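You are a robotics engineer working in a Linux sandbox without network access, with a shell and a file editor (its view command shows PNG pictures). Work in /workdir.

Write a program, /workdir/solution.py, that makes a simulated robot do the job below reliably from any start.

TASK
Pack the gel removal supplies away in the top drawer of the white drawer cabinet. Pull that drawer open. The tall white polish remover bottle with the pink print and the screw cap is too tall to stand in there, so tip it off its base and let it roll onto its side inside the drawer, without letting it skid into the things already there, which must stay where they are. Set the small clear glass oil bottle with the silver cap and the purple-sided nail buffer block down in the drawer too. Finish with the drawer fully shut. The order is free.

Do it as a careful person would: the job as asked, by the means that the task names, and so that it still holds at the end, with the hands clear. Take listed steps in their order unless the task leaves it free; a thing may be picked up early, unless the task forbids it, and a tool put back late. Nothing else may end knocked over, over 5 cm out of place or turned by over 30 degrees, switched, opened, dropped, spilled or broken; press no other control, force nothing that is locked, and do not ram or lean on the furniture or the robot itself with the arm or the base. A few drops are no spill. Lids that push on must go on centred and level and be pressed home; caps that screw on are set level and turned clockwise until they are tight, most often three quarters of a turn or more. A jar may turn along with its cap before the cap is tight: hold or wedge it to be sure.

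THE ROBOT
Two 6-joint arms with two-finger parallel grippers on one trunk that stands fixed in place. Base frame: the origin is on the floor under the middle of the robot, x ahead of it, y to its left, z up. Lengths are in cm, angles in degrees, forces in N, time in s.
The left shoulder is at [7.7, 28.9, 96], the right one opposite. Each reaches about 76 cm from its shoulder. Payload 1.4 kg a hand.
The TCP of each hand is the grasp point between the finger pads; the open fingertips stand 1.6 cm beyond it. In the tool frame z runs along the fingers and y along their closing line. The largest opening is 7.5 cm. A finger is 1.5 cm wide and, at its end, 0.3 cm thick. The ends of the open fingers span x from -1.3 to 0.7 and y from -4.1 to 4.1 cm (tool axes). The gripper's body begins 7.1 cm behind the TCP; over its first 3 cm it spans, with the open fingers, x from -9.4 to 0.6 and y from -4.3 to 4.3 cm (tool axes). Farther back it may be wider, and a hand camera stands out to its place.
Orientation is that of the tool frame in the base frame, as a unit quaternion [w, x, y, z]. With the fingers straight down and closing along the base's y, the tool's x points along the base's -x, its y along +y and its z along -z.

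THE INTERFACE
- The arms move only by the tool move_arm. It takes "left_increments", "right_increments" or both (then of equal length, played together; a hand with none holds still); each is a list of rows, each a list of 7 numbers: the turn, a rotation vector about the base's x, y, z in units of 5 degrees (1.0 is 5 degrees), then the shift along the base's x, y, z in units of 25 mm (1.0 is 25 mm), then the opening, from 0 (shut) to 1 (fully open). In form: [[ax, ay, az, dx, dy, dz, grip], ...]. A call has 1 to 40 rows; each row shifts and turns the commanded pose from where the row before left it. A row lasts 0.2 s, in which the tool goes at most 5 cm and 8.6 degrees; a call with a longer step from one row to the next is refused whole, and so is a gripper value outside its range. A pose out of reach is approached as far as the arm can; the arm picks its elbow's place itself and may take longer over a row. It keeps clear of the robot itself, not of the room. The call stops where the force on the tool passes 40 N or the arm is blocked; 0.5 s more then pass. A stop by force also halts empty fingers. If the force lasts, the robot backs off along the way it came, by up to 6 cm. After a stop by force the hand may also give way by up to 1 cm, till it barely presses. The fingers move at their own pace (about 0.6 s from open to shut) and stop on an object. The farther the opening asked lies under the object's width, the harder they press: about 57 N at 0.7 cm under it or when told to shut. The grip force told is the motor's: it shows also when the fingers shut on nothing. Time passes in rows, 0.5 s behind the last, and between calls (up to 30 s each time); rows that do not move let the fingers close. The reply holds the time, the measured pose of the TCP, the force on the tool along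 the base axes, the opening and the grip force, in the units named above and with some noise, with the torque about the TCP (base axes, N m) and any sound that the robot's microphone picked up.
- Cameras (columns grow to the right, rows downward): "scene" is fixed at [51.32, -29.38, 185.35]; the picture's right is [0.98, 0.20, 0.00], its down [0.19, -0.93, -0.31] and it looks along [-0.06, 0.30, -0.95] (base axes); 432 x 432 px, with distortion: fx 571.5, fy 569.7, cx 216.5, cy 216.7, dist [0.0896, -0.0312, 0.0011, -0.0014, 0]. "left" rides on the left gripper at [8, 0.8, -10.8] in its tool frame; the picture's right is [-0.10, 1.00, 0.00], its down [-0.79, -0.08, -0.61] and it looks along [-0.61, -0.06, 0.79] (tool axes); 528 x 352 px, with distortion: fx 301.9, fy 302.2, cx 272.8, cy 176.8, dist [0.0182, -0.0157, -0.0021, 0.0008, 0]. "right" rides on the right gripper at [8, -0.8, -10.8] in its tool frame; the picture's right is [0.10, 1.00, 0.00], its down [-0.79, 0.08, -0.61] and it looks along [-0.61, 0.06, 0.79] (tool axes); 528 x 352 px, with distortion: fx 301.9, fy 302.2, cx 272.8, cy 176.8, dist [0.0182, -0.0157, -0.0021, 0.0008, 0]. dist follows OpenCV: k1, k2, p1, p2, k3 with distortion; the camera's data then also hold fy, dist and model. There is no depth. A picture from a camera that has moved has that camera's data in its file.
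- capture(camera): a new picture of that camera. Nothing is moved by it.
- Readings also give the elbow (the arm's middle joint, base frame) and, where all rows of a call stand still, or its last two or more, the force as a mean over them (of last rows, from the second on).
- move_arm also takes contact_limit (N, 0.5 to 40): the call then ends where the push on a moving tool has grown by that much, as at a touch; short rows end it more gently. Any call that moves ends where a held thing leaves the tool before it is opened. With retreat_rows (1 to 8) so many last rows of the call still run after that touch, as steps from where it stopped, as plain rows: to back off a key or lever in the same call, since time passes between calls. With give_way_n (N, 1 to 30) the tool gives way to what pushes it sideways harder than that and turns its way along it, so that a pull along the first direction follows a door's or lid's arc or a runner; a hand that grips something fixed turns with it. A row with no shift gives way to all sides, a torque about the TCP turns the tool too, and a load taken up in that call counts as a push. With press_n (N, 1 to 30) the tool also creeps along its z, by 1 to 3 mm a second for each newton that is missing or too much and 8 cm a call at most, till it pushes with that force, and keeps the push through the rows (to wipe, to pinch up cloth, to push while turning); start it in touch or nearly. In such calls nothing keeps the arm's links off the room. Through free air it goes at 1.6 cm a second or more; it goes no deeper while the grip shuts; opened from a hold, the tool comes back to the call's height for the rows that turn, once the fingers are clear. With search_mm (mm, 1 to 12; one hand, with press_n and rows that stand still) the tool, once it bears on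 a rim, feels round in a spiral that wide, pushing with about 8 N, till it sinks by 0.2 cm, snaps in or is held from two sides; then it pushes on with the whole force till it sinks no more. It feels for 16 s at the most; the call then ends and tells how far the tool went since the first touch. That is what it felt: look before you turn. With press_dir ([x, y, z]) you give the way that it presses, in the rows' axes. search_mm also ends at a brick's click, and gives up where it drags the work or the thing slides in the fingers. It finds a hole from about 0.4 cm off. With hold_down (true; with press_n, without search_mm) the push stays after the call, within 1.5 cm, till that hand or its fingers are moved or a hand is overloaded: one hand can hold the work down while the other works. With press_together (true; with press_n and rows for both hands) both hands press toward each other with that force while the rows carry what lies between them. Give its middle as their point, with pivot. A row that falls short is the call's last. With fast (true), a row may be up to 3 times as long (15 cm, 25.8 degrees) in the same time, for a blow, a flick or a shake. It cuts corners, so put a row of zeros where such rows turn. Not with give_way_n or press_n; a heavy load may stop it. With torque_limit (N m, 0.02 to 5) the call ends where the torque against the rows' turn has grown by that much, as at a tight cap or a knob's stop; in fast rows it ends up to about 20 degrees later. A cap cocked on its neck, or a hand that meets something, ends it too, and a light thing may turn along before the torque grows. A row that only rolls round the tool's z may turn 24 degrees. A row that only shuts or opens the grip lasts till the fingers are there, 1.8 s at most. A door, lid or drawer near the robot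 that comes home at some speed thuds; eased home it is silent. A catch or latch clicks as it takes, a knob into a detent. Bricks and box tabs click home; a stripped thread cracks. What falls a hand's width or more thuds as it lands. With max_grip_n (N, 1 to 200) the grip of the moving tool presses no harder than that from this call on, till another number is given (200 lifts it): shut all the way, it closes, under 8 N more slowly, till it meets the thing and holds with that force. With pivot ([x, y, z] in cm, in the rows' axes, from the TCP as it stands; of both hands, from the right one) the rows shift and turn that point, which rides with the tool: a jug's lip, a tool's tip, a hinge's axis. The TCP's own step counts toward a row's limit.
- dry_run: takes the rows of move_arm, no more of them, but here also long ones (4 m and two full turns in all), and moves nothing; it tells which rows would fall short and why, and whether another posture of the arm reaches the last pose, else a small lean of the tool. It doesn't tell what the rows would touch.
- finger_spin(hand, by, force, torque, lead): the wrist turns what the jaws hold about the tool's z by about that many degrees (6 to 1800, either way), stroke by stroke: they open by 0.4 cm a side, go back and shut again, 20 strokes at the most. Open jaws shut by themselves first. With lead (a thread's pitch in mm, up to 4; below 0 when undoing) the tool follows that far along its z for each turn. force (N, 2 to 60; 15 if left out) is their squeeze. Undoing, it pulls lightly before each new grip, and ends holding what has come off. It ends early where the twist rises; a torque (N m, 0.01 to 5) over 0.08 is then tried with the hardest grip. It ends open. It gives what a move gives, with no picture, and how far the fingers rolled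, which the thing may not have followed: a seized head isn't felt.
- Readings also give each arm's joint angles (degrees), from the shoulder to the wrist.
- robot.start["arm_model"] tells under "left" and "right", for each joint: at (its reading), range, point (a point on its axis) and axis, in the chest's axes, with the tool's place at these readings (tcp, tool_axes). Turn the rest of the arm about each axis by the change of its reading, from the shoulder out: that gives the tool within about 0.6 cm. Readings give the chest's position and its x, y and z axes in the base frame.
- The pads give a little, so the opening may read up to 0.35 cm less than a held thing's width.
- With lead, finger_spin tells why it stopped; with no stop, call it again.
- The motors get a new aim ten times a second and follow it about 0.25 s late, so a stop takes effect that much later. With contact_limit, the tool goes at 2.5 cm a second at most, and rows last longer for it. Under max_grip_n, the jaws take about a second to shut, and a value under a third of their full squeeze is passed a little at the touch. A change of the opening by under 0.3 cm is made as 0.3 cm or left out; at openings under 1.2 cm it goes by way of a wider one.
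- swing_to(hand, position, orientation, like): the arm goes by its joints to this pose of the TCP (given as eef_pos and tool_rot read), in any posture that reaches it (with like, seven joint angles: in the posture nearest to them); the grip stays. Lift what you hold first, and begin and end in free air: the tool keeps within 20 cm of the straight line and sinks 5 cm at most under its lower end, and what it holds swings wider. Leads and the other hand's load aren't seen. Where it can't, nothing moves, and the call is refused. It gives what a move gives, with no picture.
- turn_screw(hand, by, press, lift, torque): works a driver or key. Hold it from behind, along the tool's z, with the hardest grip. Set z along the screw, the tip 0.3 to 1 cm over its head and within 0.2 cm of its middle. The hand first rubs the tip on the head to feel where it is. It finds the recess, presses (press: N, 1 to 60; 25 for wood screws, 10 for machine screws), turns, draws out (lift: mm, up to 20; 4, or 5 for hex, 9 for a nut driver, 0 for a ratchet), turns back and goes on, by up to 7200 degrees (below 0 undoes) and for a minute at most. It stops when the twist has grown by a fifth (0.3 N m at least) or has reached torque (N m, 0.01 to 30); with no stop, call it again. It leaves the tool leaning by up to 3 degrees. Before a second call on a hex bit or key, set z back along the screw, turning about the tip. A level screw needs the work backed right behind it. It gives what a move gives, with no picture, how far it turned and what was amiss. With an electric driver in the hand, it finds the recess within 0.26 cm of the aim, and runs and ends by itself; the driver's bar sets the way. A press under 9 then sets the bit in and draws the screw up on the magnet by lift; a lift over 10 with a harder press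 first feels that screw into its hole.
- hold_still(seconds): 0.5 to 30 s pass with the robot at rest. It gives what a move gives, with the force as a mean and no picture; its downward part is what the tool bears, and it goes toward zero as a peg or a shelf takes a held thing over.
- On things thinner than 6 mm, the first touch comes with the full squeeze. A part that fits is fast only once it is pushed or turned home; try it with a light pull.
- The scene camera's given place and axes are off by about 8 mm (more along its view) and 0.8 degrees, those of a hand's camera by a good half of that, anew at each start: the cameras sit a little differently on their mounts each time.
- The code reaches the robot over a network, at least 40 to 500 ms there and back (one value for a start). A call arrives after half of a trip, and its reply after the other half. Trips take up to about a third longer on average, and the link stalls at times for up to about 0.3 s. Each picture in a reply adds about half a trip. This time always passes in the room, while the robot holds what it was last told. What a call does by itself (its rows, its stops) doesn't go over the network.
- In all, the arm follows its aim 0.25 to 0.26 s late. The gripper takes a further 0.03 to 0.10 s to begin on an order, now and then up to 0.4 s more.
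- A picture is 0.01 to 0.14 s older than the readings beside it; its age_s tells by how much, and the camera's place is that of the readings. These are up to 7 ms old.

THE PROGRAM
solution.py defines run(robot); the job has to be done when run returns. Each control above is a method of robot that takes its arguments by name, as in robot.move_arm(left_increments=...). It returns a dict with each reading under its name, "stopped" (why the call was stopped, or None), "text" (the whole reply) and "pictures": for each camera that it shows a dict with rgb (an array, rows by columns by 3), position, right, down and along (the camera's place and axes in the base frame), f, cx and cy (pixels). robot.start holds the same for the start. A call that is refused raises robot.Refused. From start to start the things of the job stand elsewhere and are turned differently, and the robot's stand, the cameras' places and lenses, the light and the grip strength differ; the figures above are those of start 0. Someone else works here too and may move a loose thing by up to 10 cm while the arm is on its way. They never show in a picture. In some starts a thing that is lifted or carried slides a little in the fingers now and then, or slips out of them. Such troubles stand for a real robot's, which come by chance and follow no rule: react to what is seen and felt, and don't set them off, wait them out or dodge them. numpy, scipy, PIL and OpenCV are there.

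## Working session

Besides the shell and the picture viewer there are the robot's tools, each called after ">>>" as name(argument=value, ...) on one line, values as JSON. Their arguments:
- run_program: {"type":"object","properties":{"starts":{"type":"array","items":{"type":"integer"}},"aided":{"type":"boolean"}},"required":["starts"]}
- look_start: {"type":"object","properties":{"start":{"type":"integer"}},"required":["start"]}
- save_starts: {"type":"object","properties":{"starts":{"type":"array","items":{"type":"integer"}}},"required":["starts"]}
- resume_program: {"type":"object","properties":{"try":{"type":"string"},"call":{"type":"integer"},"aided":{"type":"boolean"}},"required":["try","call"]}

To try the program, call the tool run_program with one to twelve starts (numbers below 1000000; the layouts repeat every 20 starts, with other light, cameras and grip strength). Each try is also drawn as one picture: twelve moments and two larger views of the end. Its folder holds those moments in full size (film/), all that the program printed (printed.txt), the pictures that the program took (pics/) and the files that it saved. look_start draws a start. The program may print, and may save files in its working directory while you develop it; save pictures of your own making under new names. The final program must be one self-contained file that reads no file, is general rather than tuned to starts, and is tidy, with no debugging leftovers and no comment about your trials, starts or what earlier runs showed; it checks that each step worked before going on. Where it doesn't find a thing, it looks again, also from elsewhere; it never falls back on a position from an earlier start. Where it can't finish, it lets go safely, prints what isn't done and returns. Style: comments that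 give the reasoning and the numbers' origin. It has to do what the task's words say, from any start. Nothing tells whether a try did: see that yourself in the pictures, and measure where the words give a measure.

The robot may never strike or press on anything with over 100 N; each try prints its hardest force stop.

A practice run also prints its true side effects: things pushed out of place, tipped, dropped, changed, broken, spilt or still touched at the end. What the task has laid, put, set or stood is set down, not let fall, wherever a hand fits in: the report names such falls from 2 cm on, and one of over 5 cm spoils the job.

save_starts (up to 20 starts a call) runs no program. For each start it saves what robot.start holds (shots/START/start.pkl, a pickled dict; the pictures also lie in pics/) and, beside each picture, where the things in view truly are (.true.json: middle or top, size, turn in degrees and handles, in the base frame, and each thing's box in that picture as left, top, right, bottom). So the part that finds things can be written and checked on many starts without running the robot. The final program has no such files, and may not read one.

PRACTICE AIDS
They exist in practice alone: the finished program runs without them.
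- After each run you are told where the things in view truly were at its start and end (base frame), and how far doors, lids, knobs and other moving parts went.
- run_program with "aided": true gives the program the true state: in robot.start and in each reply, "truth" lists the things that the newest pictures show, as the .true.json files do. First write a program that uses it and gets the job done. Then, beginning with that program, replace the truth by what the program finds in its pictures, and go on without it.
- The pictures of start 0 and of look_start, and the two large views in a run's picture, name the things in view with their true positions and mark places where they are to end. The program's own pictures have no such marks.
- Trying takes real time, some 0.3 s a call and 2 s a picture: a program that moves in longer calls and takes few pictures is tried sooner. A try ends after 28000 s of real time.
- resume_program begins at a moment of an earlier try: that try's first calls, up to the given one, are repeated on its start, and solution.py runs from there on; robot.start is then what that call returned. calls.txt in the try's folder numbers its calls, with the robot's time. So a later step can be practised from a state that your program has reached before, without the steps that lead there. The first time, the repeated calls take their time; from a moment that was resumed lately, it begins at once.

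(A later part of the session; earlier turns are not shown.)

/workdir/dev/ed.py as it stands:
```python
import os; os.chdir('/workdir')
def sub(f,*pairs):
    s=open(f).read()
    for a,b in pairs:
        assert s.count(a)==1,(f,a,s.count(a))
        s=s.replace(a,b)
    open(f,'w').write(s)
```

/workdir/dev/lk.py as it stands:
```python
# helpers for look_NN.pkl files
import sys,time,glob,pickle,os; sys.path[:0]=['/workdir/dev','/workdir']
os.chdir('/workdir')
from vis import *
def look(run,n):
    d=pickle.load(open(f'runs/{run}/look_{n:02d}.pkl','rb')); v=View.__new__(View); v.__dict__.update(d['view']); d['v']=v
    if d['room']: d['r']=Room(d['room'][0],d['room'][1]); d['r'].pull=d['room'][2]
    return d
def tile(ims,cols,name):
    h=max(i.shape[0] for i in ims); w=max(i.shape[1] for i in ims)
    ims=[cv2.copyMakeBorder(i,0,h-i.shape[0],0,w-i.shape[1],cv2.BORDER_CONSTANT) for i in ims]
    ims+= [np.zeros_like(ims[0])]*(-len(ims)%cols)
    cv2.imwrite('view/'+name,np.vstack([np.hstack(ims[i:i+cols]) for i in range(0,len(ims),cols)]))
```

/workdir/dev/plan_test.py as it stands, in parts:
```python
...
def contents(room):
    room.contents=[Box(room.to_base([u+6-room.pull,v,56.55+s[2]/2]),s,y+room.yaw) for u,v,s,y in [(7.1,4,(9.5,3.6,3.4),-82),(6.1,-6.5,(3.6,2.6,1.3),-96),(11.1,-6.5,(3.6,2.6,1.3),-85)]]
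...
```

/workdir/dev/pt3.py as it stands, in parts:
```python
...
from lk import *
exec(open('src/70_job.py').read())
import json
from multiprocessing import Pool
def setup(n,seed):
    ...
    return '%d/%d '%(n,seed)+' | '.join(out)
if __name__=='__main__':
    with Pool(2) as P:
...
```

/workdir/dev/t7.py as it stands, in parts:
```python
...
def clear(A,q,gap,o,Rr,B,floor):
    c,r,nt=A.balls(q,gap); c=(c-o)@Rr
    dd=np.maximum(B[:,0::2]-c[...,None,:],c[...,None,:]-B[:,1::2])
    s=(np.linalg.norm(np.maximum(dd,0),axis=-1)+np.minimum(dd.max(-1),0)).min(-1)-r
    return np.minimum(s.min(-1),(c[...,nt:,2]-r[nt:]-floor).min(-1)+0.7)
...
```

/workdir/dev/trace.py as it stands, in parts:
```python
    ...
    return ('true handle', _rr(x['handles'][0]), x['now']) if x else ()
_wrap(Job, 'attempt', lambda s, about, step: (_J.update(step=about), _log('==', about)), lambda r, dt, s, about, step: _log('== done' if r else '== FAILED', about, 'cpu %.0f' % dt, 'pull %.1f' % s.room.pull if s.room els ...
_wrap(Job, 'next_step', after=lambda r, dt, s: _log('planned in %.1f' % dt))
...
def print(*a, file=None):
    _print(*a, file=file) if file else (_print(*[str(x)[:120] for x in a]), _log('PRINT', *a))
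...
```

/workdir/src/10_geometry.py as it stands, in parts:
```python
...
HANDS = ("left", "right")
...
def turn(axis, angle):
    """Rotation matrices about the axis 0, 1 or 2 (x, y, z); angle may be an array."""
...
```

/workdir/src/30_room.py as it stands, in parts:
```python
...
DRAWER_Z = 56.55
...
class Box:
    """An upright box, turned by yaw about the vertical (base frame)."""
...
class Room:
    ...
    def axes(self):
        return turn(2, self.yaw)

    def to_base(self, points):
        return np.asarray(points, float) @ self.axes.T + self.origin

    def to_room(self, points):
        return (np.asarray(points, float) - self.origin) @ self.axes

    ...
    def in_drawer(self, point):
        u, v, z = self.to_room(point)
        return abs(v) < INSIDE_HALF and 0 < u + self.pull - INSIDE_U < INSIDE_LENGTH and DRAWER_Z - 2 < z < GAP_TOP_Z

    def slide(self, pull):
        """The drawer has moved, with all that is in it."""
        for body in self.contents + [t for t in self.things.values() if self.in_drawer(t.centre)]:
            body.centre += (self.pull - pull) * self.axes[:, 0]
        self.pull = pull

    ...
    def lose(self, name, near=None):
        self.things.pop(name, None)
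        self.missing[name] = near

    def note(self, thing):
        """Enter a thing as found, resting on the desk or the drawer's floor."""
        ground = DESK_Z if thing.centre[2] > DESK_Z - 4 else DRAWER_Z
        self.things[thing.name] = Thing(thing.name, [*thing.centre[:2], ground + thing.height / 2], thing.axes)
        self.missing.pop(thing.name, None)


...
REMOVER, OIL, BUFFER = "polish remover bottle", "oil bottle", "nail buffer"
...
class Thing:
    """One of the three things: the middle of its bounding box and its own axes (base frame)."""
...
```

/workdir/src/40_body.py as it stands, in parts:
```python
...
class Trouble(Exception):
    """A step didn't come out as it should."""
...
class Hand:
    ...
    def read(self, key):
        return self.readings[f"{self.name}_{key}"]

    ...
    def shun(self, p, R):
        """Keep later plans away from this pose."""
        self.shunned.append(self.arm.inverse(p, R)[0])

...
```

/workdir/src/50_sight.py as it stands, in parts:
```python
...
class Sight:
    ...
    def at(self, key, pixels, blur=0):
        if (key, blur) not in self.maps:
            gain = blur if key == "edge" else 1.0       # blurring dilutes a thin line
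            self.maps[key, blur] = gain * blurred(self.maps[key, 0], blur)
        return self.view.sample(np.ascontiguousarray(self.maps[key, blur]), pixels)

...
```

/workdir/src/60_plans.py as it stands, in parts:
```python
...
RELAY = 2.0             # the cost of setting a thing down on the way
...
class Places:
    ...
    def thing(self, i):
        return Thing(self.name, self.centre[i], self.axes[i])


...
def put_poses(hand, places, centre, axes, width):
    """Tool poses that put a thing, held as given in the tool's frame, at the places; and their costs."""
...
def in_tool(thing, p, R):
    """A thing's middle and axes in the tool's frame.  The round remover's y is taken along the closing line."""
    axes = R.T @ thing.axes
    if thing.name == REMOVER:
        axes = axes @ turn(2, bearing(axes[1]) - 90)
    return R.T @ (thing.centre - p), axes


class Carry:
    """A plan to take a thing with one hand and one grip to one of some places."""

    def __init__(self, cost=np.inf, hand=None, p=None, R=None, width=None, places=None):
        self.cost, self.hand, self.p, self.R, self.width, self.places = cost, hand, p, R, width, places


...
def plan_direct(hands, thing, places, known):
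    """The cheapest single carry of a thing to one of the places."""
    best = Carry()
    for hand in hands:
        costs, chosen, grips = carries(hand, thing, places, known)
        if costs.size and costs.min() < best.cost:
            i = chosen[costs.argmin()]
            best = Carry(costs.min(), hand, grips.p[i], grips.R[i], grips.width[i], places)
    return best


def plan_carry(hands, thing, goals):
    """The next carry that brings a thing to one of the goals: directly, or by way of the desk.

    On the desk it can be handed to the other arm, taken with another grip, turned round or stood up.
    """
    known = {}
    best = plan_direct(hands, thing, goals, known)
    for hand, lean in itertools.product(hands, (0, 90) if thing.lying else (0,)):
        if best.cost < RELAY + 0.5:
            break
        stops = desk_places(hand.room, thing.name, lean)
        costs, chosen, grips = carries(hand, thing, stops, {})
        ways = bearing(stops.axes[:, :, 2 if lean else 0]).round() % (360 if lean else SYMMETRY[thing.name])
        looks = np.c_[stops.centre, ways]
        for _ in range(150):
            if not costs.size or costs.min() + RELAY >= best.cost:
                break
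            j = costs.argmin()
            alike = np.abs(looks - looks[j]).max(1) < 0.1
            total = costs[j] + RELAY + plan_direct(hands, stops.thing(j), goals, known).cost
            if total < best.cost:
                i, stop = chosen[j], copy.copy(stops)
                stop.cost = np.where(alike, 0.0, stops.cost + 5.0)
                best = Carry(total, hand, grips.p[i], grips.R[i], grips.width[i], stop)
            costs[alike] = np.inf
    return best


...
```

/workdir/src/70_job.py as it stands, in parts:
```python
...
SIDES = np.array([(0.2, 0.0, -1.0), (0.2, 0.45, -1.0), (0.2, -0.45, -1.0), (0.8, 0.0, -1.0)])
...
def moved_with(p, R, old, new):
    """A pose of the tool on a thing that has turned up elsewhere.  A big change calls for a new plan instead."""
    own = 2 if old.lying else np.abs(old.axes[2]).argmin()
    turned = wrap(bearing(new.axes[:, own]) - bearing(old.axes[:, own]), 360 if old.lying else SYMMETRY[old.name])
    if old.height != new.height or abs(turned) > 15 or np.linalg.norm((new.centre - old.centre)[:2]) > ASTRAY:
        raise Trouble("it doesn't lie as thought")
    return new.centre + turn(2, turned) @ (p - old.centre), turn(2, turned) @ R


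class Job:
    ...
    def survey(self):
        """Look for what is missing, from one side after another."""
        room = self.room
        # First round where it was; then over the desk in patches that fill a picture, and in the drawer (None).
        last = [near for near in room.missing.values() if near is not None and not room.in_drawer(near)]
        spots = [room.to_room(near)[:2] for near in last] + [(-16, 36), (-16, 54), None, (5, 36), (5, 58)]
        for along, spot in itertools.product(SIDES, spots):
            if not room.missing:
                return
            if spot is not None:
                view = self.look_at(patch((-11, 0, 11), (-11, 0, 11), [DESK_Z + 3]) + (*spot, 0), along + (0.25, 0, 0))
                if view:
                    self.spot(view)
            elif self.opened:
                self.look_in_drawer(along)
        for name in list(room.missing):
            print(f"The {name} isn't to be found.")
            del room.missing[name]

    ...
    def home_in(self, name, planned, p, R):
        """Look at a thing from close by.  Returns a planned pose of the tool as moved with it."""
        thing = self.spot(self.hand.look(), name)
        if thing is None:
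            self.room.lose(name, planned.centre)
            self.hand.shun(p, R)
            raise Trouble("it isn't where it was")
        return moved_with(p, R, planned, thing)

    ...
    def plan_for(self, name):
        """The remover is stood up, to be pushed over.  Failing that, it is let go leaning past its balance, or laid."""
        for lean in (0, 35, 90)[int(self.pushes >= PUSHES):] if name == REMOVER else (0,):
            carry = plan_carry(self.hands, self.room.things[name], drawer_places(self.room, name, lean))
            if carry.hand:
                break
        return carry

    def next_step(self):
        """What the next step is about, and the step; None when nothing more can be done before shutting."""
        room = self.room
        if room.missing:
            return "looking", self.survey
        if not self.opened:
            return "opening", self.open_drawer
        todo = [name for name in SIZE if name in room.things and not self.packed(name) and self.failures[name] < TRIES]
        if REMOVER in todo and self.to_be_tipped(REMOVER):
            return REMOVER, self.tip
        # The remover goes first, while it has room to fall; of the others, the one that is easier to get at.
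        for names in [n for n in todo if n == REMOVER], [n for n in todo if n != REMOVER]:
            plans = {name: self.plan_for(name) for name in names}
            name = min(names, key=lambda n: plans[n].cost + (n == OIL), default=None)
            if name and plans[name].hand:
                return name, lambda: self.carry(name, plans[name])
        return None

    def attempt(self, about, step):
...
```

>>> run_program(starts=[107,29,109], aided=true)

```text
start 107: the program ran to its end; ended at 264 s after 100 calls; force stops 0; side effects: none; picture: runs/045_start107/film.png
truly, at the start (base frame, cm): top drawer middle [83.5, -8.0, 58.9], slid to 0.0 (shut 0.0, open 41.5); polish remover bottle middle [54.1, 24.6, 82.6], turned 136.0 degrees; cuticle oil bottle middle [55.3, 33.0, 78.6], turned -90.0 degrees; nail buffer middle [41.9, 32.8, 76.6], turned 45.0 degrees; lid middle [54.1, 24.6, 88.7], turned 136.0 degrees; oil brush cap middle [55.3, 33.0, 80.2], turned -90.0 degrees
truly, at the end (base frame, cm): top drawer middle [83.5, -8.0, 58.9], slid to 0.0 (shut 0.0, open 41.5); cuticle oil bottle middle [55.3, 33.0, 78.6], turned -90.0 degrees; oil brush cap middle [55.3, 33.0, 80.2], turned -90.0 degrees; lint-free wipe middle [66.9, 36.1, 76.1], its own corners [[64.3, 39.9, 76.1], [63.6, 33.9, 76.2], [69.5, 32.4, 76.1], [70.1, 38.4, 76.2]], 100% lying open; lint-free wipe middle [68.5, 44.8, 76.1], its own corners [[64.7, 47.4, 76.1], [66.2, 41.5, 76.1], [72.2, 42.1, 76.1], [70.8, 48.0, 76.1]], 100% lying open
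truly, parts that move: top drawer slides from 0 (shut) to 415 (open) mm: 0 at the start, 0 to 359.2 on the way, 0 at the end; second drawer slides from 0 (shut) to 415 (open) mm: 0 at the start, 0 to 0 on the way, 0 at the end; third drawer slides from 0 (shut) to 415 (open) mm: 0 at the start, 0 to 0 on the way, 0 at the end; fourth drawer slides from 0 (shut) to 415 (open) mm: 0 at the start, 0 to 0 on the way, 0 at the end; sanding bit turns from 0 (shut) to 360 (open) degrees: 0 at the start, 0 to 0 on the way, 0 at the end
oil bottle: it doesn't lie as thought
Not done: the oil bottle isn't packed as it should be.

start 29: the program ran to its end; ended at 430 s after 145 calls; force stops 0; side effects: none; picture: runs/045_start29/film.png
truly, at the start (base frame, cm): top drawer middle [83.5, -8.0, 58.9], slid to 0.0 (shut 0.0, open 41.5); polish remover bottle middle [38.9, 45.2, 82.6], turned -96.0 degrees; cuticle oil bottle middle [48.0, 47.5, 78.6], turned -90.0 degrees; nail buffer middle [44.0, 29.0, 76.6], turned 145.0 degrees; lid middle [38.9, 45.2, 88.7], turned -96.0 degrees; oil brush cap middle [48.0, 47.5, 80.2], turned -90.0 degrees
truly, at the end (base frame, cm): top drawer middle [83.4, -8.0, 58.9], slid to 0.03 (shut 0.0, open 41.5); cuticle oil bottle middle [85.2, -2.4, 59.1], turned -151.0 degrees; lint-free wipe middle [66.9, 36.1, 76.1], its own corners [[64.2, 39.9, 76.1], [63.6, 33.9, 76.2], [69.5, 32.4, 76.1], [70.1, 38.4, 76.2]], 100% lying open; lint-free wipe middle [68.5, 44.8, 76.1], its own corners [[64.7, 47.4, 76.1], [66.1, 41.5, 76.1], [72.2, 42.2, 76.1], [70.8, 48.0, 76.1]], 100% lying open
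truly, parts that move: top drawer slides from 0 (shut) to 415 (open) mm: 0 at the start, 0 to 354.9 on the way, 0.3 at the end; second drawer slides from 0 (shut) to 415 (open) mm: 0 at the start, 0 to 0 on the way, 0 at the end; sanding bit turns from 0 (shut) to 360 (open) degrees: 0 at the start, 0 to 0 on the way, 0 at the end; third drawer slides from 0 (shut) to 415 (open) mm: 0 at the start, 0 to 0 on the way, 0 at the end; fourth drawer slides from 0 (shut) to 415 (open) mm: 0 at the start, 0 to 0 on the way, 0 at the end
All three things are in the drawer, and it is shut.

start 109: the program ran to its end; ended at 334 s after 130 calls; force stops 0; side effects: none; picture: runs/045_start109/film.png
truly, at the start (base frame, cm): top drawer middle [83.5, -8.0, 58.9], slid to 0.0 (shut 0.0, open 41.5); polish remover bottle middle [38.9, 45.2, 82.6], turned -96.0 degrees; cuticle oil bottle middle [48.0, 47.5, 78.6], turned -90.0 degrees; nail buffer middle [44.0, 29.0, 76.6], turned 145.0 degrees; lid middle [38.9, 45.2, 88.7], turned -96.0 degrees; oil brush cap middle [48.0, 47.5, 80.2], turned -90.0 degrees
truly, at the end (base frame, cm): top drawer middle [83.4, -8.0, 58.9], slid to 0.04 (shut 0.0, open 41.5); cuticle oil bottle middle [83.8, 0.6, 59.1], turned -151.0 degrees; lint-free wipe middle [66.9, 36.1, 76.1], its own corners [[64.2, 39.9, 76.1], [63.6, 33.9, 76.2], [69.5, 32.4, 76.1], [70.1, 38.4, 76.2]], 100% lying open; lint-free wipe middle [68.5, 44.8, 76.1], its own corners [[64.7, 47.4, 76.1], [66.1, 41.5, 76.1], [72.2, 42.2, 76.1], [70.8, 48.0, 76.1]], 100% lying open
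truly, parts that move: top drawer slides from 0 (shut) to 415 (open) mm: 0 at the start, 0 to 352.4 on the way, 0.4 at the end; second drawer slides from 0 (shut) to 415 (open) mm: 0 at the start, 0 to 0 on the way, 0 at the end; sanding bit turns from 0 (shut) to 360 (open) degrees: 0 at the start, 0 to 0 on the way, 0 at the end; third drawer slides from 0 (shut) to 415 (open) mm: 0 at the start, 0 to 0 on the way, 0 at the end; fourth drawer slides from 0 (shut) to 415 (open) mm: 0 at the start, 0 to 0 on the way, 0 at the end
All three things are in the drawer, and it is shut.
```

```bash
cd /workdir && grep crept runs/045_start107/log.txt | head -1; cut -c1-200 runs/045_start107/log.txt | sed 's/{.*//' | sed -n '14,200p'
```

```text
59 crept True ['0.3/16/0.05', '0.2/16/0.1', '0.1/21/0.16', '0.0/26/0.21', '-0.0/26/0.24', '-0.1/27/0.34', '-0.6/23/0.76', '-0.8/19/0.97', '-2.0/10/2.21', '-3.2/6/3.39']
28    nai 0.51 ok [-21.47  40.57  76.77] h 1.3 yaw 43 sight 1.00 err [0.48 0.17 0.17] tilt 0
28 == done looking cpu 3 pull 0.0 
28 planned in 0.0
28 == opening
41 look 3 right at [-5.77  0.13 66.49] z [ 0.71 -0.   -0.71]
41   seen 0.39 [0.04 0.57 0.23] [ 0.26  0.21 -0.49] pull -0.0 true handle [ 0.27 -0.34 60.7 ] 0.0
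49 fingers right (0, 30.0) -> 1.16 at [ 0.4  -0.04 61.09] slack [ 0.13 -0.14 -0.13]
50 fingers right (0, 200.0) -> 1.13 at [ 0.41  0.03 61.12] slack [ 0.13 -0.14 -0.13]
59 crept True ['0.3/16/0.05', '0.2/16/0.1', '0.1/21/0.16', '0.0/26/0.21', '-0.0/26/0.24', '-0.1/27/0.34', '-0.6/23/0.76', '-0.8/19/0.97', '-2.0/10/2.21', '-3.2/6/3.39']
60 fingers right (0, 30.0) -> 1.13 at [-3.24  0.34 61.11] slack [ 0.13 -0.14 -0.13]
73 fingers right (3.6,) -> 3.62 at [-36.62   0.83  60.91] slack [ 0.13 -0.14 -0.13]
82 look 4 right at [-24.92   0.2   91.94] z [-0.05  0.16 -0.99]
82   seen 0.64 [-0.31 -0.44 -0.29] [-0.07 -1.15  0.64] pull 36.0 true handle [-35.67  -1.01  60.7 ] 35.92
82   contents [(array([-18.89,  -6.46]), array([4.49, 3.43])), (array([-22.52,   4.06]), array([10.41,  4.32])), (array([-23.86,  -6.52]), array([3.34, 4.38]))]
82 == done opening cpu 6 pull 36.0 
82 plan polish remover bottle cost 0.2 ('left', array([ 0.13, -0.22, -0.97]), np.float64(4.8), 'lean', 0.0, 'z', 63)
82 planned in 1.1
82 == polish remover bottle
92 look 5 left at [-10.64  33.17  92.83] z [ 0.13 -0.22 -0.97]
92    pol 0.61 ok [-9.36 31.64 83.12] h 13.6 yaw 5 sight 1.00 err [ 0.4  -0.03  0.37] tilt 0
96 look 6 left at [-9.87 32.49 88.26] z [ 0.13 -0.23 -0.96]
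96    pol 0.60 ok [-9.39 31.69 83.12] h 13.6 yaw -2 sight 1.00 err [0.38 0.02 0.37] tilt 0
106 fingers left (0, 20.0) -> 4.29 at [-9.46 31.71 83.83] slack [ 0.   -0.04 -0.09]
118 touched [ 0.14 -0.17  0.23] F [-7.3, 4.8, 3.5]
121 fingers left (6.6899999999999995,) -> 6.67 at [-13.41   7.34  64.35] slack [ 0.   -0.04 -0.09]
123 == done polish remover bottle cpu 5 pull 36.0 
123 planned in 0.0
123 == polish remover bottle
129 look 7 left at [-20.92   7.21  72.67] z [ 0.37  0.   -0.93]
129   PUT pol left meant [-13.4    7.33  63.58] in err [-0.3  -0.93  0.23] tilt 0
129    pol 0.50 ok [-13.94   7.15  63.88] h 13.6 yaw 1 sight 1.00 err [-0.84 -1.11  0.53] tilt 0
134 fingers left (1.7,) -> 1.68 at [-20.92   7.2   72.7 ] slack [0.06 0.05 0.21]
142   SEND left None ['heard: thud'] at [-9.81  7.   69.41]
153 look 8 right at [-22.35   3.61  93.3 ] z [-0.04  0.17 -0.98]
153   seen 0.65 [-0.39 -0.15  0.15] [-0.25  0.92  0.88] pull 36.0 true handle [-35.67  -1.01  60.7 ] 35.92
153    pol 0.39 ok [-5.13 11.21 58.76] h 4.8 yaw 6 sight 1.00 err [ 0.38  0.83 -0.14] tilt 90
153   contents [(array([-18.78,  -6.25]), array([4.49, 3.31])), (array([-22.47,   3.92]), array([10.19,  4.18])), (array([-23.66,  -6.25]), array([4.4 , 3.15]))]
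153 == done polish remover bottle cpu 4 pull 36.0 
153 plan oil bottle cost 0.7 ('left', array([ 0.5 , -0.05, -0.87]), np.float64(3.5), 'lean', 0.0, 'z', 60)
153 plan nail buffer cost 1.3 ('left', array([ 0.31,  0.29, -0.91]), np.float64(2.7), 'lean', 0.0, 'z', 57)
153 planned in 1.3
153 == nail buffer
163 look 9 left at [-24.78  37.23  85.64] z [ 0.31  0.29 -0.91]
163    nai 0.55 ok [-21.65  40.17  76.6 ] h 1.3 yaw 45 sight 1.00 err [ 0.35  0.33 -0.  ] tilt 0
166 look 10 left at [-23.29  38.54  81.36] z [ 0.29  0.3  -0.91]
166    nai 0.43 ok [-21.66  40.48  76.72] h 1.3 yaw 45 sight 1.00 err [0.33 0.64 0.12] tilt 0
172 touched [-0.24 -0.12  0.33] F [-7.8, -1.7, 9.8]
178 fingers left (0, 8.0) -> 2.35 at [-22.36  39.96  78.22] slack [0.08 0.13 0.14]
191 touched [ 0.05 -0.21  0.21] F [-5.1, 5.3, 5.9]
194 fingers left (4.75,) -> 4.73 at [-14.06   1.71  59.  ] slack [0.08 0.13 0.14]
201 look 11 left at [-22.73  -1.14  90.14] z [ 0.   -0.16 -0.99]
201   PUT nai left meant [-13.47   1.28  57.42] in err [-0.28 -1.38  0.22] tilt 0
201   seen 0.51 [-0.75 -0.9   0.62] [-0.55 -0.48 -1.76] pull 36.0 true handle [-35.67  -1.01  60.7 ] 35.91
201    pol 0.39 ok [-5.32  9.25 58.62] h 4.8 yaw 5 sight 0.96 err [ 0.18 -1.13 -0.28] tilt 90
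201    nai 0.45 ok [-13.22   1.63  56.88] h 1.3 yaw 152 sight 1.00 err [-0.03 -1.03 -0.32] tilt 0
201   contents [(array([-18.87,  -8.57]), array([4., 3.])), (array([-22.64,   2.3 ]), array([10.3 ,  4.35]))]
201 == done nail buffer cpu 7 pull 36.0 
201 plan oil bottle cost 5.1 ('left', array([ 0.7 , -0.06, -0.71]), np.float64(3.5), 'lean', 0.0, 'z', 60)
201 planned in 6.4
201 == oil bottle
216 look 12 left at [-14.49  41.14  85.34] z [ 0.7  -0.06 -0.71]
216    oil 0.41 ok [-5.43 38.99 77.05] h 3.5 yaw -91 sight 1.00 err [ 3.16 -1.1  -2.55] tilt 0
216 PRINT oil bottle: it doesn't lie as thought
220 == FAILED oil bottle cpu 2 pull 36.0 
220 plan oil bottle cost inf None
220 planned in 0.0
220 == shutting
233 fingers right (0, 30.0) -> 1.13 at [-36.48   0.94  60.82] slack [ 0.01 -0.13 -0.12]
244   SEND right None ['heard: click'] at [ 0.15  0.42 61.15]
244 crept True ['-4.2/9/4.61', '-3.4/12/3.78', '-2.6/10/3.03', '-1.8/11/2.21', '0.2/3/0.06!']
245 crept True ['0.4/11/-0.0']
249 fingers right (3.6,) -> 3.62 at [ 0.37  0.22 61.04] slack [ 0.01 -0.13 -0.12]
257 look 13 right at [-14.78  -1.36  71.9 ] z [ 0.34  0.   -0.94]
257   seen 0.50 [ 0.13 -1.    0.12] [0.15 0.06 0.59] pull -0.1 true handle [ 0.23 -0.9  60.7 ] 0.0
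257 == done shutting cpu 3 pull 0.0 
257 == parking
264 == done parking cpu 0 pull 0.0 
264 == parking
264 == done parking cpu 0 pull 0.0 
264 PRINT Not done: the oil bottle isn't packed as it should be.
```

```bash
cd /workdir && cat src/55_find.py && cat src/50_sight.py && cat dev/s18.py
```

```text
# --------------------------------------------------------------------------
# Finding the three things.  Their profiles were traced in close pictures.
# --------------------------------------------------------------------------


def circle(radius, z, corners=16):
    return radius * heading(np.arange(corners) * 360 / corners) + z * UP


def oblong(a, b, z, bevel=0.0):
    """The corners of a level rectangle with half sides a and b."""
    half = [(a, b - bevel), (a - bevel, b), (bevel - a, b), (-a, b - bevel)] if bevel else [(a, b), (-a, b)]
    return np.array([(s * x, s * y, z) for s in (1, -1) for x, y in half])


def thing_model(name):
    """Profiles are pairs of a radius, or half a width, and a height over the base."""
    model = Model(1.0) if name == REMOVER else Model(0.6, "olive" if name == OIL else "grey")
    base = -SIZE[name][2] / 2
    if name == REMOVER:
        profile = [(1.9, 0), (2.4, 0.5), (2.4, 9), (1.95, 9.9), (1.25, 11.2), (1.25, 11.8), (1.35, 11.8), (1.35, 13.6)]
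        model.loft([circle(r, base + z) for r, z in profile], ["white"] * 4 + [None] * 3 + ["teal"] * 2)
        # The label's pink line tells the range from close by, where the base is out of the picture.
        ring = circle(2.4, base + 8.05)
        for a, b in zip(ring, np.roll(ring, 1, 0)):
            model.line(a, b, unit((a + b) * (1, 1, 0)))
    elif name == OIL:
        profile = [(1.75, 0.0), (1.75, 3.7), (1.4, 4.25)]
        model.loft([oblong(r, r, base + z, 0.35) for r, z in profile], ["olive", "olive", "olive", None])
        model.loft([circle(0.85, base + z, 12) for z in (4.4, 7.2)], [None, "neutral", "neutral"])
    else:
        model.loft([oblong(1.8, 1.35, z) for z in (base, -base)], ["grey", "purple", "grey"])
    return model


MODELS = {name: thing_model(name) for name in SIZE}
# How each can rest, with the bearings that look different.
RESTS = {REMOVER: [(np.eye(3), range(1)), (turn(1, 90), range(0, 360, 12))],
         OIL: [(np.eye(3), range(0, 90, 30)), (turn(1, 90), range(0, 360, 30))],
         BUFFER: [(np.eye(3), range(0, 180, 20)), (turn(0, 90), range(0, 180, 20)), (turn(1, 90), range(0, 180, 20))]}
# Points on each whose colour gives it away.  The oil's cap may hide one of its points, but not both.
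MARKS = {REMOVER: ([(0, 0, 6.0)], "teal"), OIL: ([(1, 1, -1.8), (-1, -1, -1.8)], "olive"),
         BUFFER: ([(0, 0, 0.3)], "grey")}
# Chance fits on the desk's clutter stay under these scores; a thing in plain sight scores 0.1 to 0.2 more.
SURE = {REMOVER: 0.34, OIL: 0.32, BUFFER: 0.35}
FLOOR_CELL = 0.25       # the drawer's floor is mapped about as finely as a picture from 45 cm shows it


def find_thing(sight, name, feet):
    """The best fit of a thing that rests, in whichever way, over one of these spots; and the score."""
    best = None, 0.0
    marks, colour = MARKS[name]
    for odd, (rest, bearings) in enumerate(RESTS[name]):
        def placed(x):
            return x[:, :3], turn(0, x[:, 3]) @ turn(1, x[:, 4]) @ turn(2, x[:, 5]) @ rest

        spot, way = grid(range(len(feet)), bearings)
        seeds = np.c_[feet[spot.astype(int)] + UP * (np.abs(rest[2]) @ SIZE[name]) / 2, 0 * way, 0 * way, way]
        pixels = sight.view.project(seeds[:, None, :3] + marks @ np.swapaxes(placed(seeds)[1], 1, 2))
        likely = np.where(sight.view.shows(pixels), sight.at(colour, pixels, 1.5), -1).max(1)
        seeds = seeds[np.argsort(-likely)[:min(6000, (likely > -0.8).sum())]]
        if not len(seeds):
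            continue
        scale = sight.view.focal[0] / np.linalg.norm(seeds[:, :3] - sight.view.eye, axis=1).min()      # pixels per cm
        # The camera's own height and lean are a little uncertain, so the thing's are left as free.
        x, value = search(lambda x, blur: sight.score(MODELS[name], *placed(x), blur), seeds,
                          (0.7, 0.7, 0.6, 1.5, 1.5, 10.0), np.clip(0.3 * scale, 1.5, 5.0).round(1), 4)
        # Standing on its base is the likeliest, so another way has to fit clearly better.
        value -= 0.04 * bool(odd)
        if value > best[1] and np.abs(seeds[:, 2] - x[2]).min() < 2.8:
            best = Thing(name, x[:3], turn(2, x[5]) @ rest), value
    return best


def share_in_sight(view, thing):
    """How much of a thing lies in the picture and isn't hidden by the fingers."""
    return view.shows(view.project(thing.centre + MODELS[thing.name].edges[:, 0] @ thing.axes.T)).mean()


def find_contents(view, room):
    """Boxes round whatever else stands out from the open drawer's dark floor; and where the floor was in sight."""
    view, cell = copy.copy(view), FLOOR_CELL
    for body in room.drawer_parts()[0], room.box(FRONT_U, 30, -CABINET_HALF, CABINET_HALF, GAP_TOP_Z, CABINET_Z):
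        view.hide(body.corners(), 6)
    for thing in room.things.values():
        view.hide(thing.box().corners(), 8)
    us = np.arange(INSIDE_U + 1, INSIDE_U + INSIDE_LENGTH, cell) - room.pull
    vs = np.arange(0.5 - INSIDE_HALF, INSIDE_HALF - 0.5, cell)
    floor = np.stack(grid(us, vs, [DRAWER_Z + 2.0]), -1).reshape(len(us), len(vs), 3)
    pixels = view.project(room.to_base(floor))
    shown = view.shows(pixels) & (floor[..., 0] < FRONT_U - 1)
    if not shown.any():
        return [], shown
    light = view.sample(blurred(view.rgb.max(-1), 1.0), pixels)
    # The floor's stains are up to 1.6 times as light as the floor; the things are at least twice as light.
    bright = np.uint8(shown & (light > 1.6 * np.median(light[shown]) + 15))
    boxes = []
    for outline in cv2.findContours(bright, cv2.RETR_EXTERNAL, cv2.CHAIN_APPROX_SIMPLE)[0]:
        if cv2.contourArea(outline) * cell ** 2 > 2.0:
            (v, u), (wide, long), angle = cv2.minAreaRect(outline)
            # A single picture tells no height; the tallest of them, the brush, is 3.5 cm high.
            middle = room.to_base([us[0] + u * cell, vs[0] + v * cell, DRAWER_Z + 1.75])
            boxes.append(Box(middle, (long * cell + 0.4, wide * cell + 0.4, 3.5), room.yaw - angle))
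    return boxes, shown
# --------------------------------------------------------------------------
# Seeing.  Furniture and things are found by moving a model of them until its
# outline lies on the picture's edges and its faces on the right colours.
# --------------------------------------------------------------------------


def blurred(image, sigma):
    return cv2.GaussianBlur(np.asarray(image, np.float32), (0, 0), sigma)


def ramp(x, low, high):
    """From -1 at low to 1 at high."""
    return np.clip(2 * (x - low) / (high - low) - 1, -1, 1)


def tints(rgb):
    """Log ratios of red and of blue to green, with the camera's colour cast taken out.

    The robot, the desk and the cabinet are all neutral, so the commonest tint near neutral is the cast.
    """
    log = np.log(blurred(rgb, 1.0) + 8)
    red, blue = log[..., 0] - log[..., 1], log[..., 2] - log[..., 1]
    lit = (rgb[..., 1] > 25) & (rgb.max(-1) < 245)
    counts = np.histogram2d(red[lit], blue[lit], 81, [(-0.405, 0.405)] * 2)[0]
    a, b = grid(*[np.linspace(-0.4, 0.4, 81)] * 2)
    cast = (blurred(counts, 2.5).ravel() * np.exp(-(a * a + b * b) / (2 * 0.17 ** 2))).argmax()
    return red - a[cast], blue - b[cast]


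class Model:
    """What a picture shows of a body: short pieces of its edges, and spots of colour (own frame)."""

    def __init__(self, step, own=None):
        self.step = step
        self.own = own                          # a colour that ends at the body's outline
        self.edges = np.zeros((0, 4, 3))        # the two ends, and the normals of the faces on either side
        self.sharp = np.zeros(0, bool)          # a crease shows from anywhere, a soft edge only as outline
        self.spots = {}                         # by colour: place, and normal times area

    def line(self, a, b, one, other=None):
        """An edge between two faces, or a line drawn on one."""
        ends = np.linspace(a, b, 1 + max(1, round(np.linalg.norm(np.subtract(b, a)) / self.step)))
        pieces = np.stack(np.broadcast_arrays(ends[:-1], ends[1:], one, one if other is None else other), 1)
        self.edges = np.concatenate([self.edges, pieces])
        self.sharp = np.r_[self.sharp, [other is None or np.dot(one, other) < 0.5] * len(pieces)]

    def face(self, corners, colour=None):
        """Four corners, anticlockwise as seen from outside.  Returns the normal."""
        a, b, c, d = np.array(corners, float)
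        area = np.cross(c - a, d - b) / 2
        if colour:
            counts = [max(1, round(np.linalg.norm(side) / self.step / 1.5)) for side in (b - a, d - a)]
            s, t = (x[:, None] for x in grid(*[(np.arange(n) + 0.5) / n for n in counts]))
            places = (1 - t) * (a + s * (b - a)) + t * (d + s * (c - d))
            spots = np.stack(np.broadcast_arrays(places, area / len(places)), 1)
            self.spots[colour] = np.concatenate([self.spots.get(colour, np.zeros((0, 2, 3))), spots])
        return unit(area)

    def loft(self, rings, colours):
        """A closed body over rings of corners; colours are those of its base, its bands and its top."""
        rings = np.array(rings, float)
        rings = np.concatenate([0 * rings[:1] + rings[0].mean(0), rings, 0 * rings[:1] + rings[-1].mean(0)])
        bands, corners = range(len(rings) - 1), range(rings.shape[1])
        normals = [[self.face([rings[k, i - 1], rings[k, i], rings[k + 1, i], rings[k + 1, i - 1]], colours[k])
                    for i in corners] for k in bands]
        for k, i in itertools.product(bands[1:], corners):
            if normals[k - 1][i] @ (rings[k + 1, i] - rings[k, i]) < 0:      # a hollow edge is mostly hidden
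                self.line(rings[k, i - 1], rings[k, i], normals[k - 1][i], normals[k][i])
            if k < bands[-1]:
                self.line(rings[k, i - 1], rings[k + 1, i - 1], normals[k][i - 1], normals[k][i])


class Sight:
    """A picture, prepared for fitting models.  All its maps run from -1 (no) to 1 (yes), and are 0 where hidden."""

    def __init__(self, view, furniture=False):
        self.view = view
        rgb = blurred(view.rgb, 0.8)
        gy, gx = np.gradient(rgb, axis=(0, 1))
        xx, yy, xy = (gx * gx).sum(-1), (gy * gy).sum(-1), (gx * gy).sum(-1)
        # Contrast counts only up to a little over the grain, so that faint edges weigh as much as harsh ones.
        light = rgb.mean(-1)
        faint = 3 * np.median(xx + yy) + (0.02 * light) ** 2 + 0.5
        crest = (xx + yy + cv2.dilate(xx + yy, np.ones((5, 5), np.uint8))) / 2
        red, blue = tints(view.rgb)
        if furniture:
            # The folds of the teal towel run beside the cabinet's edges and would be taken for them.
            faint[cv2.dilate(np.uint8(red < -0.2), np.ones((5, 5), np.uint8)) > 0] = np.inf
        else:
            # The shading on a round body runs beside its outline, but unlike an edge it outlasts blurring.
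            faint += 2 * (blurred(gx, 3) ** 2 + blurred(gy, 3) ** 2).sum(-1)
        neutral = ramp(np.hypot(red, blue), 0.25, 0.1)
        olive = np.maximum(-blue - 2.0 * np.abs(red), 0)
        maps = {"edge": np.stack([yy - xx, -2 * xy], -1) / (crest + faint)[..., None],      # twice the edge's angle
                "teal": ramp(-red, 0.04, 0.3),
                "purple": ramp(np.minimum(np.minimum(blue, 2 * blue - red), 2.5 * red), -0.05, 0.2),
                "olive": ramp(olive - 0.7 * blurred(olive, 30), 0.0, 0.09),     # the lamp's broad glare is olive too
                "neutral": neutral,
                "white": np.minimum(neutral, ramp(light, 45, 105)),
                "grey": np.minimum(np.minimum(neutral, ramp(light, 40, 80)),
                                   ramp(blurred(np.sqrt(xx + yy), 1.0) / (light + 20), 0.08, 0.02)),
                "shown": np.ones_like(light)}
        self.maps = {(key, 0): np.float32((image.T * view.clear.T).T) for key, image in maps.items()}

    def at(self, key, pixels, blur=0):
        if (key, blur) not in self.maps:
            gain = blur if key == "edge" else 1.0       # blurring dilutes a thin line
            self.maps[key, blur] = gain * blurred(self.maps[key, 0], blur)
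        return self.view.sample(np.ascontiguousarray(self.maps[key, blur]), pixels)

    def match(self, model, centre, axes, blur, unseen=0.4):
        """How well a model fits at a stack of poses: the mean answers of its edges and of each colour.

        What is out of sight answers 0, with the weight unseen.
        """
        count = len(centre)
        eye = ((self.view.eye - centre)[:, None] @ axes)[:, 0]

        def mean(pose, pixels, answers, weights, least):
            counted = weights * (unseen + (1 - unseen) * self.at("shown", pixels))
            return np.bincount(pose, weights * answers, count) / (np.bincount(pose, counted, count) + least)

        def pixels_of(points, pose, which):
            return self.view.project((points @ np.swapaxes(axes, 1, 2))[pose, which] + centre[pose])

        start, end, *normals = np.moveaxis(model.edges, 1, 0)
        one, other = (eye @ normal.T > (start * normal).sum(1) for normal in normals)
        pose, which = np.nonzero((one != other) | (one & model.sharp))
        a, b = pixels_of(start, pose, which), pixels_of(end, pose, which)
        x, y = (b - a).T
        c, s = self.at("edge", (a + b) / 2, blur).T
        length = np.hypot(x, y) + 1e-6
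        found = {"edge": mean(pose, (a + b) / 2, (c * (x * x - y * y) + s * 2 * x * y) / length ** 2, length, 1.0)}
        if model.own:
            pixels = pixels_of((start + end) / 2 + 0.35 * unit(sum(normals)), pose, which)
            outline = length * (one != other)[pose, which]
            found["round it"] = mean(pose, pixels, -self.at(model.own, pixels, blur), outline, 1.0)
        for colour, spots in model.spots.items():
            place, area = np.moveaxis(spots, 1, 0)
            facing = (eye @ area.T - (place * area).sum(1)) / np.linalg.norm(eye, axis=1, keepdims=True)
            pose, which = np.nonzero(facing > 0)
            pixels = pixels_of(place, pose, which)
            # Less than about a square centimetre of a colour says little either way.
            found[colour] = mean(pose, pixels, self.at(colour, pixels, blur), facing[pose, which], 0.7)
        return found

    def score(self, *placed, **options):
        """Edges and colours in one number, 1 at best.  Edges weigh more, for the light changes them less."""
        found = self.match(*placed, **options)
        edge = found.pop("edge")
        return 0.65 * edge + 0.35 * np.mean(list(found.values()), 0) if found else edge


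def evolve(score, guess, spread, blur):
    """The parameters x near a guess that give the best score(x, blur), and that score.

    A cloud of tries follows its best members and takes their shape, while the picture goes from
    blurred to sharp.  x is expected within about spread of the guess; farther off it has to fit better to win.
    """
    rng = np.random.default_rng(0)
    mean, shape = np.zeros(len(guess)), np.eye(len(guess))
    x = np.concatenate([[mean], rng.normal(size=(300, len(guess)))])
    weights = np.log(20.5 / np.arange(1, 21))
    weights /= weights.sum()
    for blur in np.repeat(np.geomspace(blur, 1.2, 5).round(1), 4):
        value = score(guess + x * spread, blur) - 0.003 * (x * x).sum(1)
        elite = x[np.argsort(-value)[:20]]
        shape = 0.2 * shape + 0.8 * ((elite - mean).T * weights) @ (elite - mean) + 1e-5 * np.eye(len(guess))
        mean = weights @ elite
        x = np.concatenate([elite[:1], rng.multivariate_normal(mean, shape, 160)])
    return guess + elite[0] * spread, value.max()


def search(score, seeds, spread, blur, count=3):
    """As evolve, from the best few of many seeds that lie well apart."""
    values = np.concatenate([score(part, blur) for part in np.array_split(seeds, 1 + len(seeds) // 2000)])
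    least, fits = min(values.max(), 0.6 * values.max()), []
    while len(fits) < count and values.max() >= least:
        guess = seeds[values.argmax()]
        fits.append(evolve(score, guess, spread, blur))
        values[np.linalg.norm((seeds - guess) / spread, axis=1) < 3.0] = -np.inf
    return max(fits, key=lambda fit: fit[1])


def find_mount(view, gap):
    """How far a hand's camera (given in the tool's frame) sits off its place, from its own fingers; and the score."""
    # One finger's outline as traced in the camera's picture: x, thickness and z.
    outline = [(-3.93, 0, -3.2), (-0.95, 0, 1.2), (0.6, 0.14, 1.77), (0.6, 0.8, -1.2),
               (0.6, 2.35, -5.0), (0.6, 2.35, -6.26), (-1.5, 2.45, -6.26)]
    model, sight = Model(0.5), Sight(view)
    for side, (a, b) in itertools.product((-1, 1), zip(outline, outline[1:])):
        model.line(*(np.add([a, b], (0, gap / 2, 0)) * (1, side, 1)), (1, 0, 0))
    across = np.arange(-1.2, 1.21, 0.12)
    x, value = search(lambda x, blur: sight.score(model, -x @ view.axes.T, turn(2, 0 * x[:, 0]), blur),
                      np.stack(grid(across, across, np.arange(-2, 2.1, 0.25)), -1), (0.1, 0.1, 0.2), 2.5)
    return view.axes @ x, value


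from lk import *
ims=[]
for a in sys.argv[1:]:
    run,n,name=a.split(','); name={'o':OIL,'r':REMOVER,'b':BUFFER}[name]
    d=look(run,int(n)); t=true_thing(d['truth'],name); v=d['v']; S=Sight(v)
    feet=d['r'].footing(); feet=feet[np.linalg.norm((feet-t.centre)[:,:2],axis=1)<15]
    f,s=find_thing(S,name,feet); im=bgr(v)
    dmodel(im,v,MODELS[name],t.centre,t.axes,(0,255,0)); dmodel(im,v,MODELS[name],f.centre,f.axes,(0,0,255)); ims.append(im); print(s,f.centre-t.centre, 'yaw',bearing(f.axes[:,0]),bearing(t.axes[:,0]))
tile(ims,2,'a.png')
```

```bash
cd /workdir && python dev/s18.py 045_start107,12,o 2>&1 | tail -3; cat dev/lk.py
```

```text
0.4119028747015167 [ 3.16 -1.1  -2.55] yaw -91.37377836023482 -90.0
# helpers for look_NN.pkl files
import sys,time,glob,pickle,os; sys.path[:0]=['/workdir/dev','/workdir']
os.chdir('/workdir')
from vis import *
def look(run,n):
    d=pickle.load(open(f'runs/{run}/look_{n:02d}.pkl','rb')); v=View.__new__(View); v.__dict__.update(d['view']); d['v']=v
    if d['room']: d['r']=Room(d['room'][0],d['room'][1]); d['r'].pull=d['room'][2]
    return d
def tile(ims,cols,name):
    h=max(i.shape[0] for i in ims); w=max(i.shape[1] for i in ims)
    ims=[cv2.copyMakeBorder(i,0,h-i.shape[0],0,w-i.shape[1],cv2.BORDER_CONSTANT) for i in ims]
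    ims+= [np.zeros_like(ims[0])]*(-len(ims)%cols)
    cv2.imwrite('view/'+name,np.vstack([np.hstack(ims[i:i+cols]) for i in range(0,len(ims),cols)]))
```

View /workdir/view/a.png

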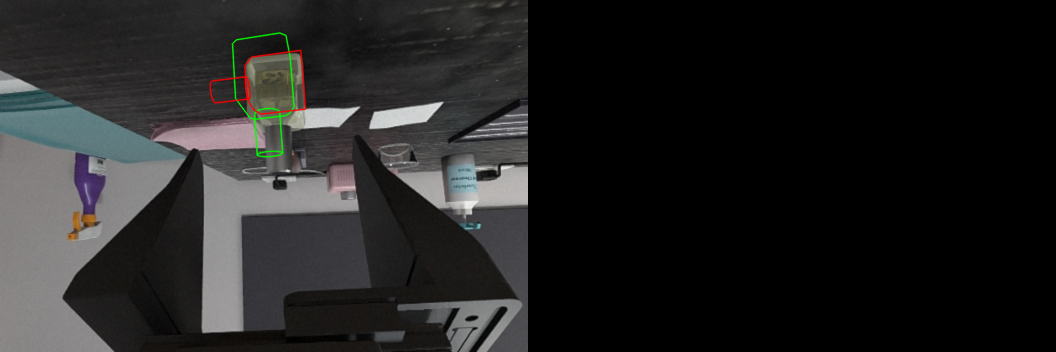

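```bash
cd /workdir && cp -r src src_bak_045 && cat > /tmp/ed2.py <<'EOF'
import sys; sys.path.insert(0,'/workdir/dev')
from ed import sub
sub('/workdir/src/70_job.py',
('''    if old.height != new.height or abs(turned) > 15 or''','''    if abs(turned) > 15 or'''),
('''        if thing is None:
            self.room.lose(name, planned.centre)
            self.hand.shun(p, R)
            raise Trouble("it isn't where it was")
''','''        # The view from here is flat, so a thing that seems to have fallen over is looked at again from above.
        if thing is None or thing.height != planned.height:
            self.room.lose(name, planned.centre)
            self.hand.shun(p, R)
            raise Trouble("it doesn't show as it was")
'''),
('''        for along, spot in itertools.product(SIDES, spots):
''','''        sides = np.roll(SIDES, -max(max(self.failures[name] for name in room.missing) - 1, 0), 0)
        for along, spot in itertools.product(sides, spots):
'''),
('''    def next_step(self):
''','''    def cost_after(self, first, others):
        """What other things will cost once the first carry's thing is in its place, and maybe in their way."""
        if not first.hand:
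            return 0.0
        name, things = first.end.name, self.room.things
        was, things[name] = things[name], first.end
        cost = sum(min(self.plan_for(other).cost, 100.0) for other in others if other != name)
        things[name] = was
        return cost

    def doubt(self, name):
        """A thing that no plan reaches may have been seen wrongly, or its only grip was shunned."""
        for hand in self.hands:
            hand.shunned.clear()
        self.room.lose(name, self.room.things[name].centre)
        raise Trouble("neither arm can bring it to the drawer")

    def next_step(self):
'''),
('''        # The remover goes first, while it has room to fall; of the others, the one that is easier to get at.
''','''        # The remover goes first, while it has room to fall; the others in the order that is easier.
'''),
('''key=lambda n: plans[n].cost + (n == OIL), default=None)''','''key=lambda n: plans[n].cost + self.cost_after(plans[n], names), default=None)'''),
('''                return name, lambda: self.carry(name, plans[name])
        return None
''','''                return name, lambda: self.carry(name, plans[name])
        return (todo[0], lambda: self.doubt(todo[0])) if todo else None
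'''))
sub('/workdir/src/60_plans.py',
('''    """A plan to take a thing with one hand and one grip to one of some places."""

    def __init__(self, cost=np.inf, hand=None, p=None, R=None, width=None, places=None):
        self.cost, self.hand, self.p, self.R, self.width, self.places = cost, hand, p, R, width, places
''','''    """A plan to take a thing with one hand and one of its grips to one of some places.

    end is the thing as it is to rest in the drawer, after this carry or the next.
    """

    def __init__(self, cost=np.inf, hand=None, grips=None, i=None, places=None, end=None):
        self.cost, self.hand, self.places, self.end = cost, hand, places, end
        if hand:
            self.p, self.R, self.width = grips.p[i], grips.R[i], grips.width[i]
'''),
('''            i = chosen[costs.argmin()]
            best = Carry(costs.min(), hand, grips.p[i], grips.R[i], grips.width[i], places)
''','''            j = costs.argmin()
            best = Carry(costs[j], hand, grips, chosen[j], places, places.thing(j))
'''),
('''            total = costs[j] + RELAY + plan_direct(hands, stops.thing(j), goals, known).cost
            if total < best.cost:
                i, stop = chosen[j], copy.copy(stops)
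                stop.cost = np.where(alike, 0.0, stops.cost + 5.0)
                best = Carry(total, hand, grips.p[i], grips.R[i], grips.width[i], stop)
''','''            onwards = plan_direct(hands, stops.thing(j), goals, known)
            if costs[j] + RELAY + onwards.cost < best.cost:
                stop = copy.copy(stops)
                stop.cost = np.where(alike, 0.0, stops.cost + 5.0)
                best = Carry(costs[j] + RELAY + onwards.cost, hand, grips, chosen[j], stop, onwards.end)
'''))
EOF
python /tmp/ed2.py && sh b.sh dev/trace.py
cat > dev/pt4.py <<'EOF'
# offline: run next_step with simulated carries; args: layouts seeds RELAY
from lk import *
import vis
exec(open('src/70_job.py').read())
src=open('dev/pt3.py').read(); exec(src[src.index('import json'):src.index('def one')])
G=plan_carry.__globals__
def one(a):
    n,seed,relay=a; G['RELAY']=relay; j,rng=setup(n,seed); room=j.room; out=[]; t0=time.process_time()
    def best(plan):
        P=[plan(h) for h in j.hands]; i=np.argmin([x[0] for x in P]); return P[i],HANDS[i][0]
    (c,p,R),h=best(plan_pull); room.slide(-room.to_room(p[-1])[0]-.5)
    for u,v,a,b in (17.3,-6.3,4.4,3.4),(13.4,3.9,4.2,10.3),(12.3,-6.3,3.4,4.3):
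        room.contents.append(Box(room.to_base([u-room.pull,v,DRAWER_Z+1.75]),(a,b,3.5),room.yaw))
    j.opened=True
    def tip():
        t=room.things[REMOVER]; room.note(Thing(REMOVER,t.centre+8*room.axes[:,0]+rng.uniform(-1,3)*room.axes[:,1],room.axes@turn(1,90)))
    def carry(name,c):
        ce,ax=in_tool(room.things.pop(name),c.p,c.R); p,R,cost=put_poses(c.hand,c.places,ce,ax,c.width); t=c.places.thing(cost.argmin()); room.note(t)
        if room.in_drawer(t.centre): j.set_down.add(name)
        out.append('%s %s%s c%.1f t%.0f'%(name[:3],c.hand.name[0],'' if room.in_drawer(t.centre) else '>desk',c.cost,np.degrees(np.arccos(-c.R[2,2])))+(' lean%d'%c.places.lean if c.places.lean else ''))
    def doubt(name): out.append(name[:3]+' NONE'); j.failures[name]=99
    j.tip=tip; j.carry=carry; j.doubt=doubt
    for _ in range(12):
        s=j.next_step()
        if not s: break
        s[1]()
    return '%d/%d '%(n,seed)+' | '.join(out)+'  cpu %.0f'%(time.process_time()-t0)
if __name__=='__main__':
    with Pool(2) as P:
        for relay in eval(sys.argv[3]):
            R=[]
            for r in P.imap(one,[(n,s,relay) for n in eval(sys.argv[1]) for s in eval(sys.argv[2])]): print(r,flush=True); R.append(r)
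            print('RELAY',relay,'relays',{k:sum(r.count(k+' l>')+r.count(k+' r>') for r in R) for k in('pol','oil','nai')},flush=True)
EOF
export OMP_NUM_THREADS=1 OPENBLAS_NUM_THREADS=1; timeout 570 python dev/pt4.py "range(20)" "(1,)" "(2.0,)"
```

```text
0/1 pol l c0.5 t30 | nai l>desk c2.9 t0 | nai r c0.4 t20 | oil l>desk c2.7 t0 | oil r c0.4 t25  cpu 37
1/1 pol l c0.6 t35 | nai l>desk c2.5 t0 | nai r c0.1 t10 | oil l>desk c2.6 t0 | oil r c0.4 t25  cpu 40
2/1 pol l c0.4 t25 | nai r c2.8 t40 | oil l c2.5 t30  cpu 18
3/1 pol l c2.2 t15 | oil l c2.2 t35 | nai l>desk c4.4 t0 | nai r c2.0 t30  cpu 25
4/1 pol l c0.4 t25 | nai l>desk c3.4 t15 | nai r c1.0 t30 | oil l c3.1 t35  cpu 36
5/1 pol l c0.2 t15 | nai l c3.3 t30 | oil l c4.4 t15  cpu 18
6/1 pol l c0.4 t25 | nai l>desk c3.2 t0 | nai r c1.0 t30 | oil l c3.1 t35  cpu 32
7/1 pol l c0.3 t20 | nai l c3.8 t30 | oil l>desk c4.6 t15 | oil r c2.2 t40  cpu 27
8/1 pol l c0.5 t30 | oil l>desk c4.5 t0 | oil r c2.2 t40 | nai l>desk c4.8 t0 | nai r c2.4 t30  cpu 37
9/1 pol l c0.3 t20 | nai l c2.2 t25 | oil l c5.7 t45  cpu 16
10/1 pol r c0.6 t35 | nai l>desk c2.9 t0 | nai r c0.4 t20 | oil l>desk c2.9 t0 | oil r c0.7 t30  cpu 48
11/1 pol l>desk c2.7 t20 | pol r c0.3 t20 | nai l>desk c2.7 t0 | nai r c0.2 t15 | oil l>desk c3.2 t10 | oil r c0.9 t35  cpu 35
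12/1 pol l c0.5 t30 | nai l>desk c2.9 t0 | nai r c0.4 t20 | oil l>desk c2.9 t0 | oil r c0.7 t30  cpu 43
13/1 pol l c0.4 t25 | oil l c4.5 t35 | nai l>desk c5.6 t0 | nai r c3.2 t35  cpu 34
14/1 pol l c0.3 t20 | nai l c2.0 t20 | oil l c3.7 t45  cpu 20
15/1 pol l>desk c6.5 t5 lean90 | pol l c1.5 t30 | nai l c0.3 t0 | oil l c0.2 t15  cpu 12
16/1 pol l c0.3 t20 | nai l>desk c3.9 t0 | nai r c1.5 t35 | oil l c3.3 t35  cpu 43
17/1 pol l c0.5 t30 | nai l>desk c3.0 t10 | nai r c0.4 t20 | oil l>desk c2.9 t0 | oil r c0.7 t30  cpu 51
18/1 pol l c0.6 t35 | nai l>desk c2.9 t0 | nai r c0.4 t20 | oil l>desk c2.9 t0 | oil r c0.7 t30  cpu 43
19/1 pol l c0.5 t30 | nai r c1.0 t30 | oil l>desk c3.1 t0 | oil r c0.9 t30  cpu 18
RELAY 2.0 relays {'pol': 2, 'oil': 10, 'nai': 13}
```

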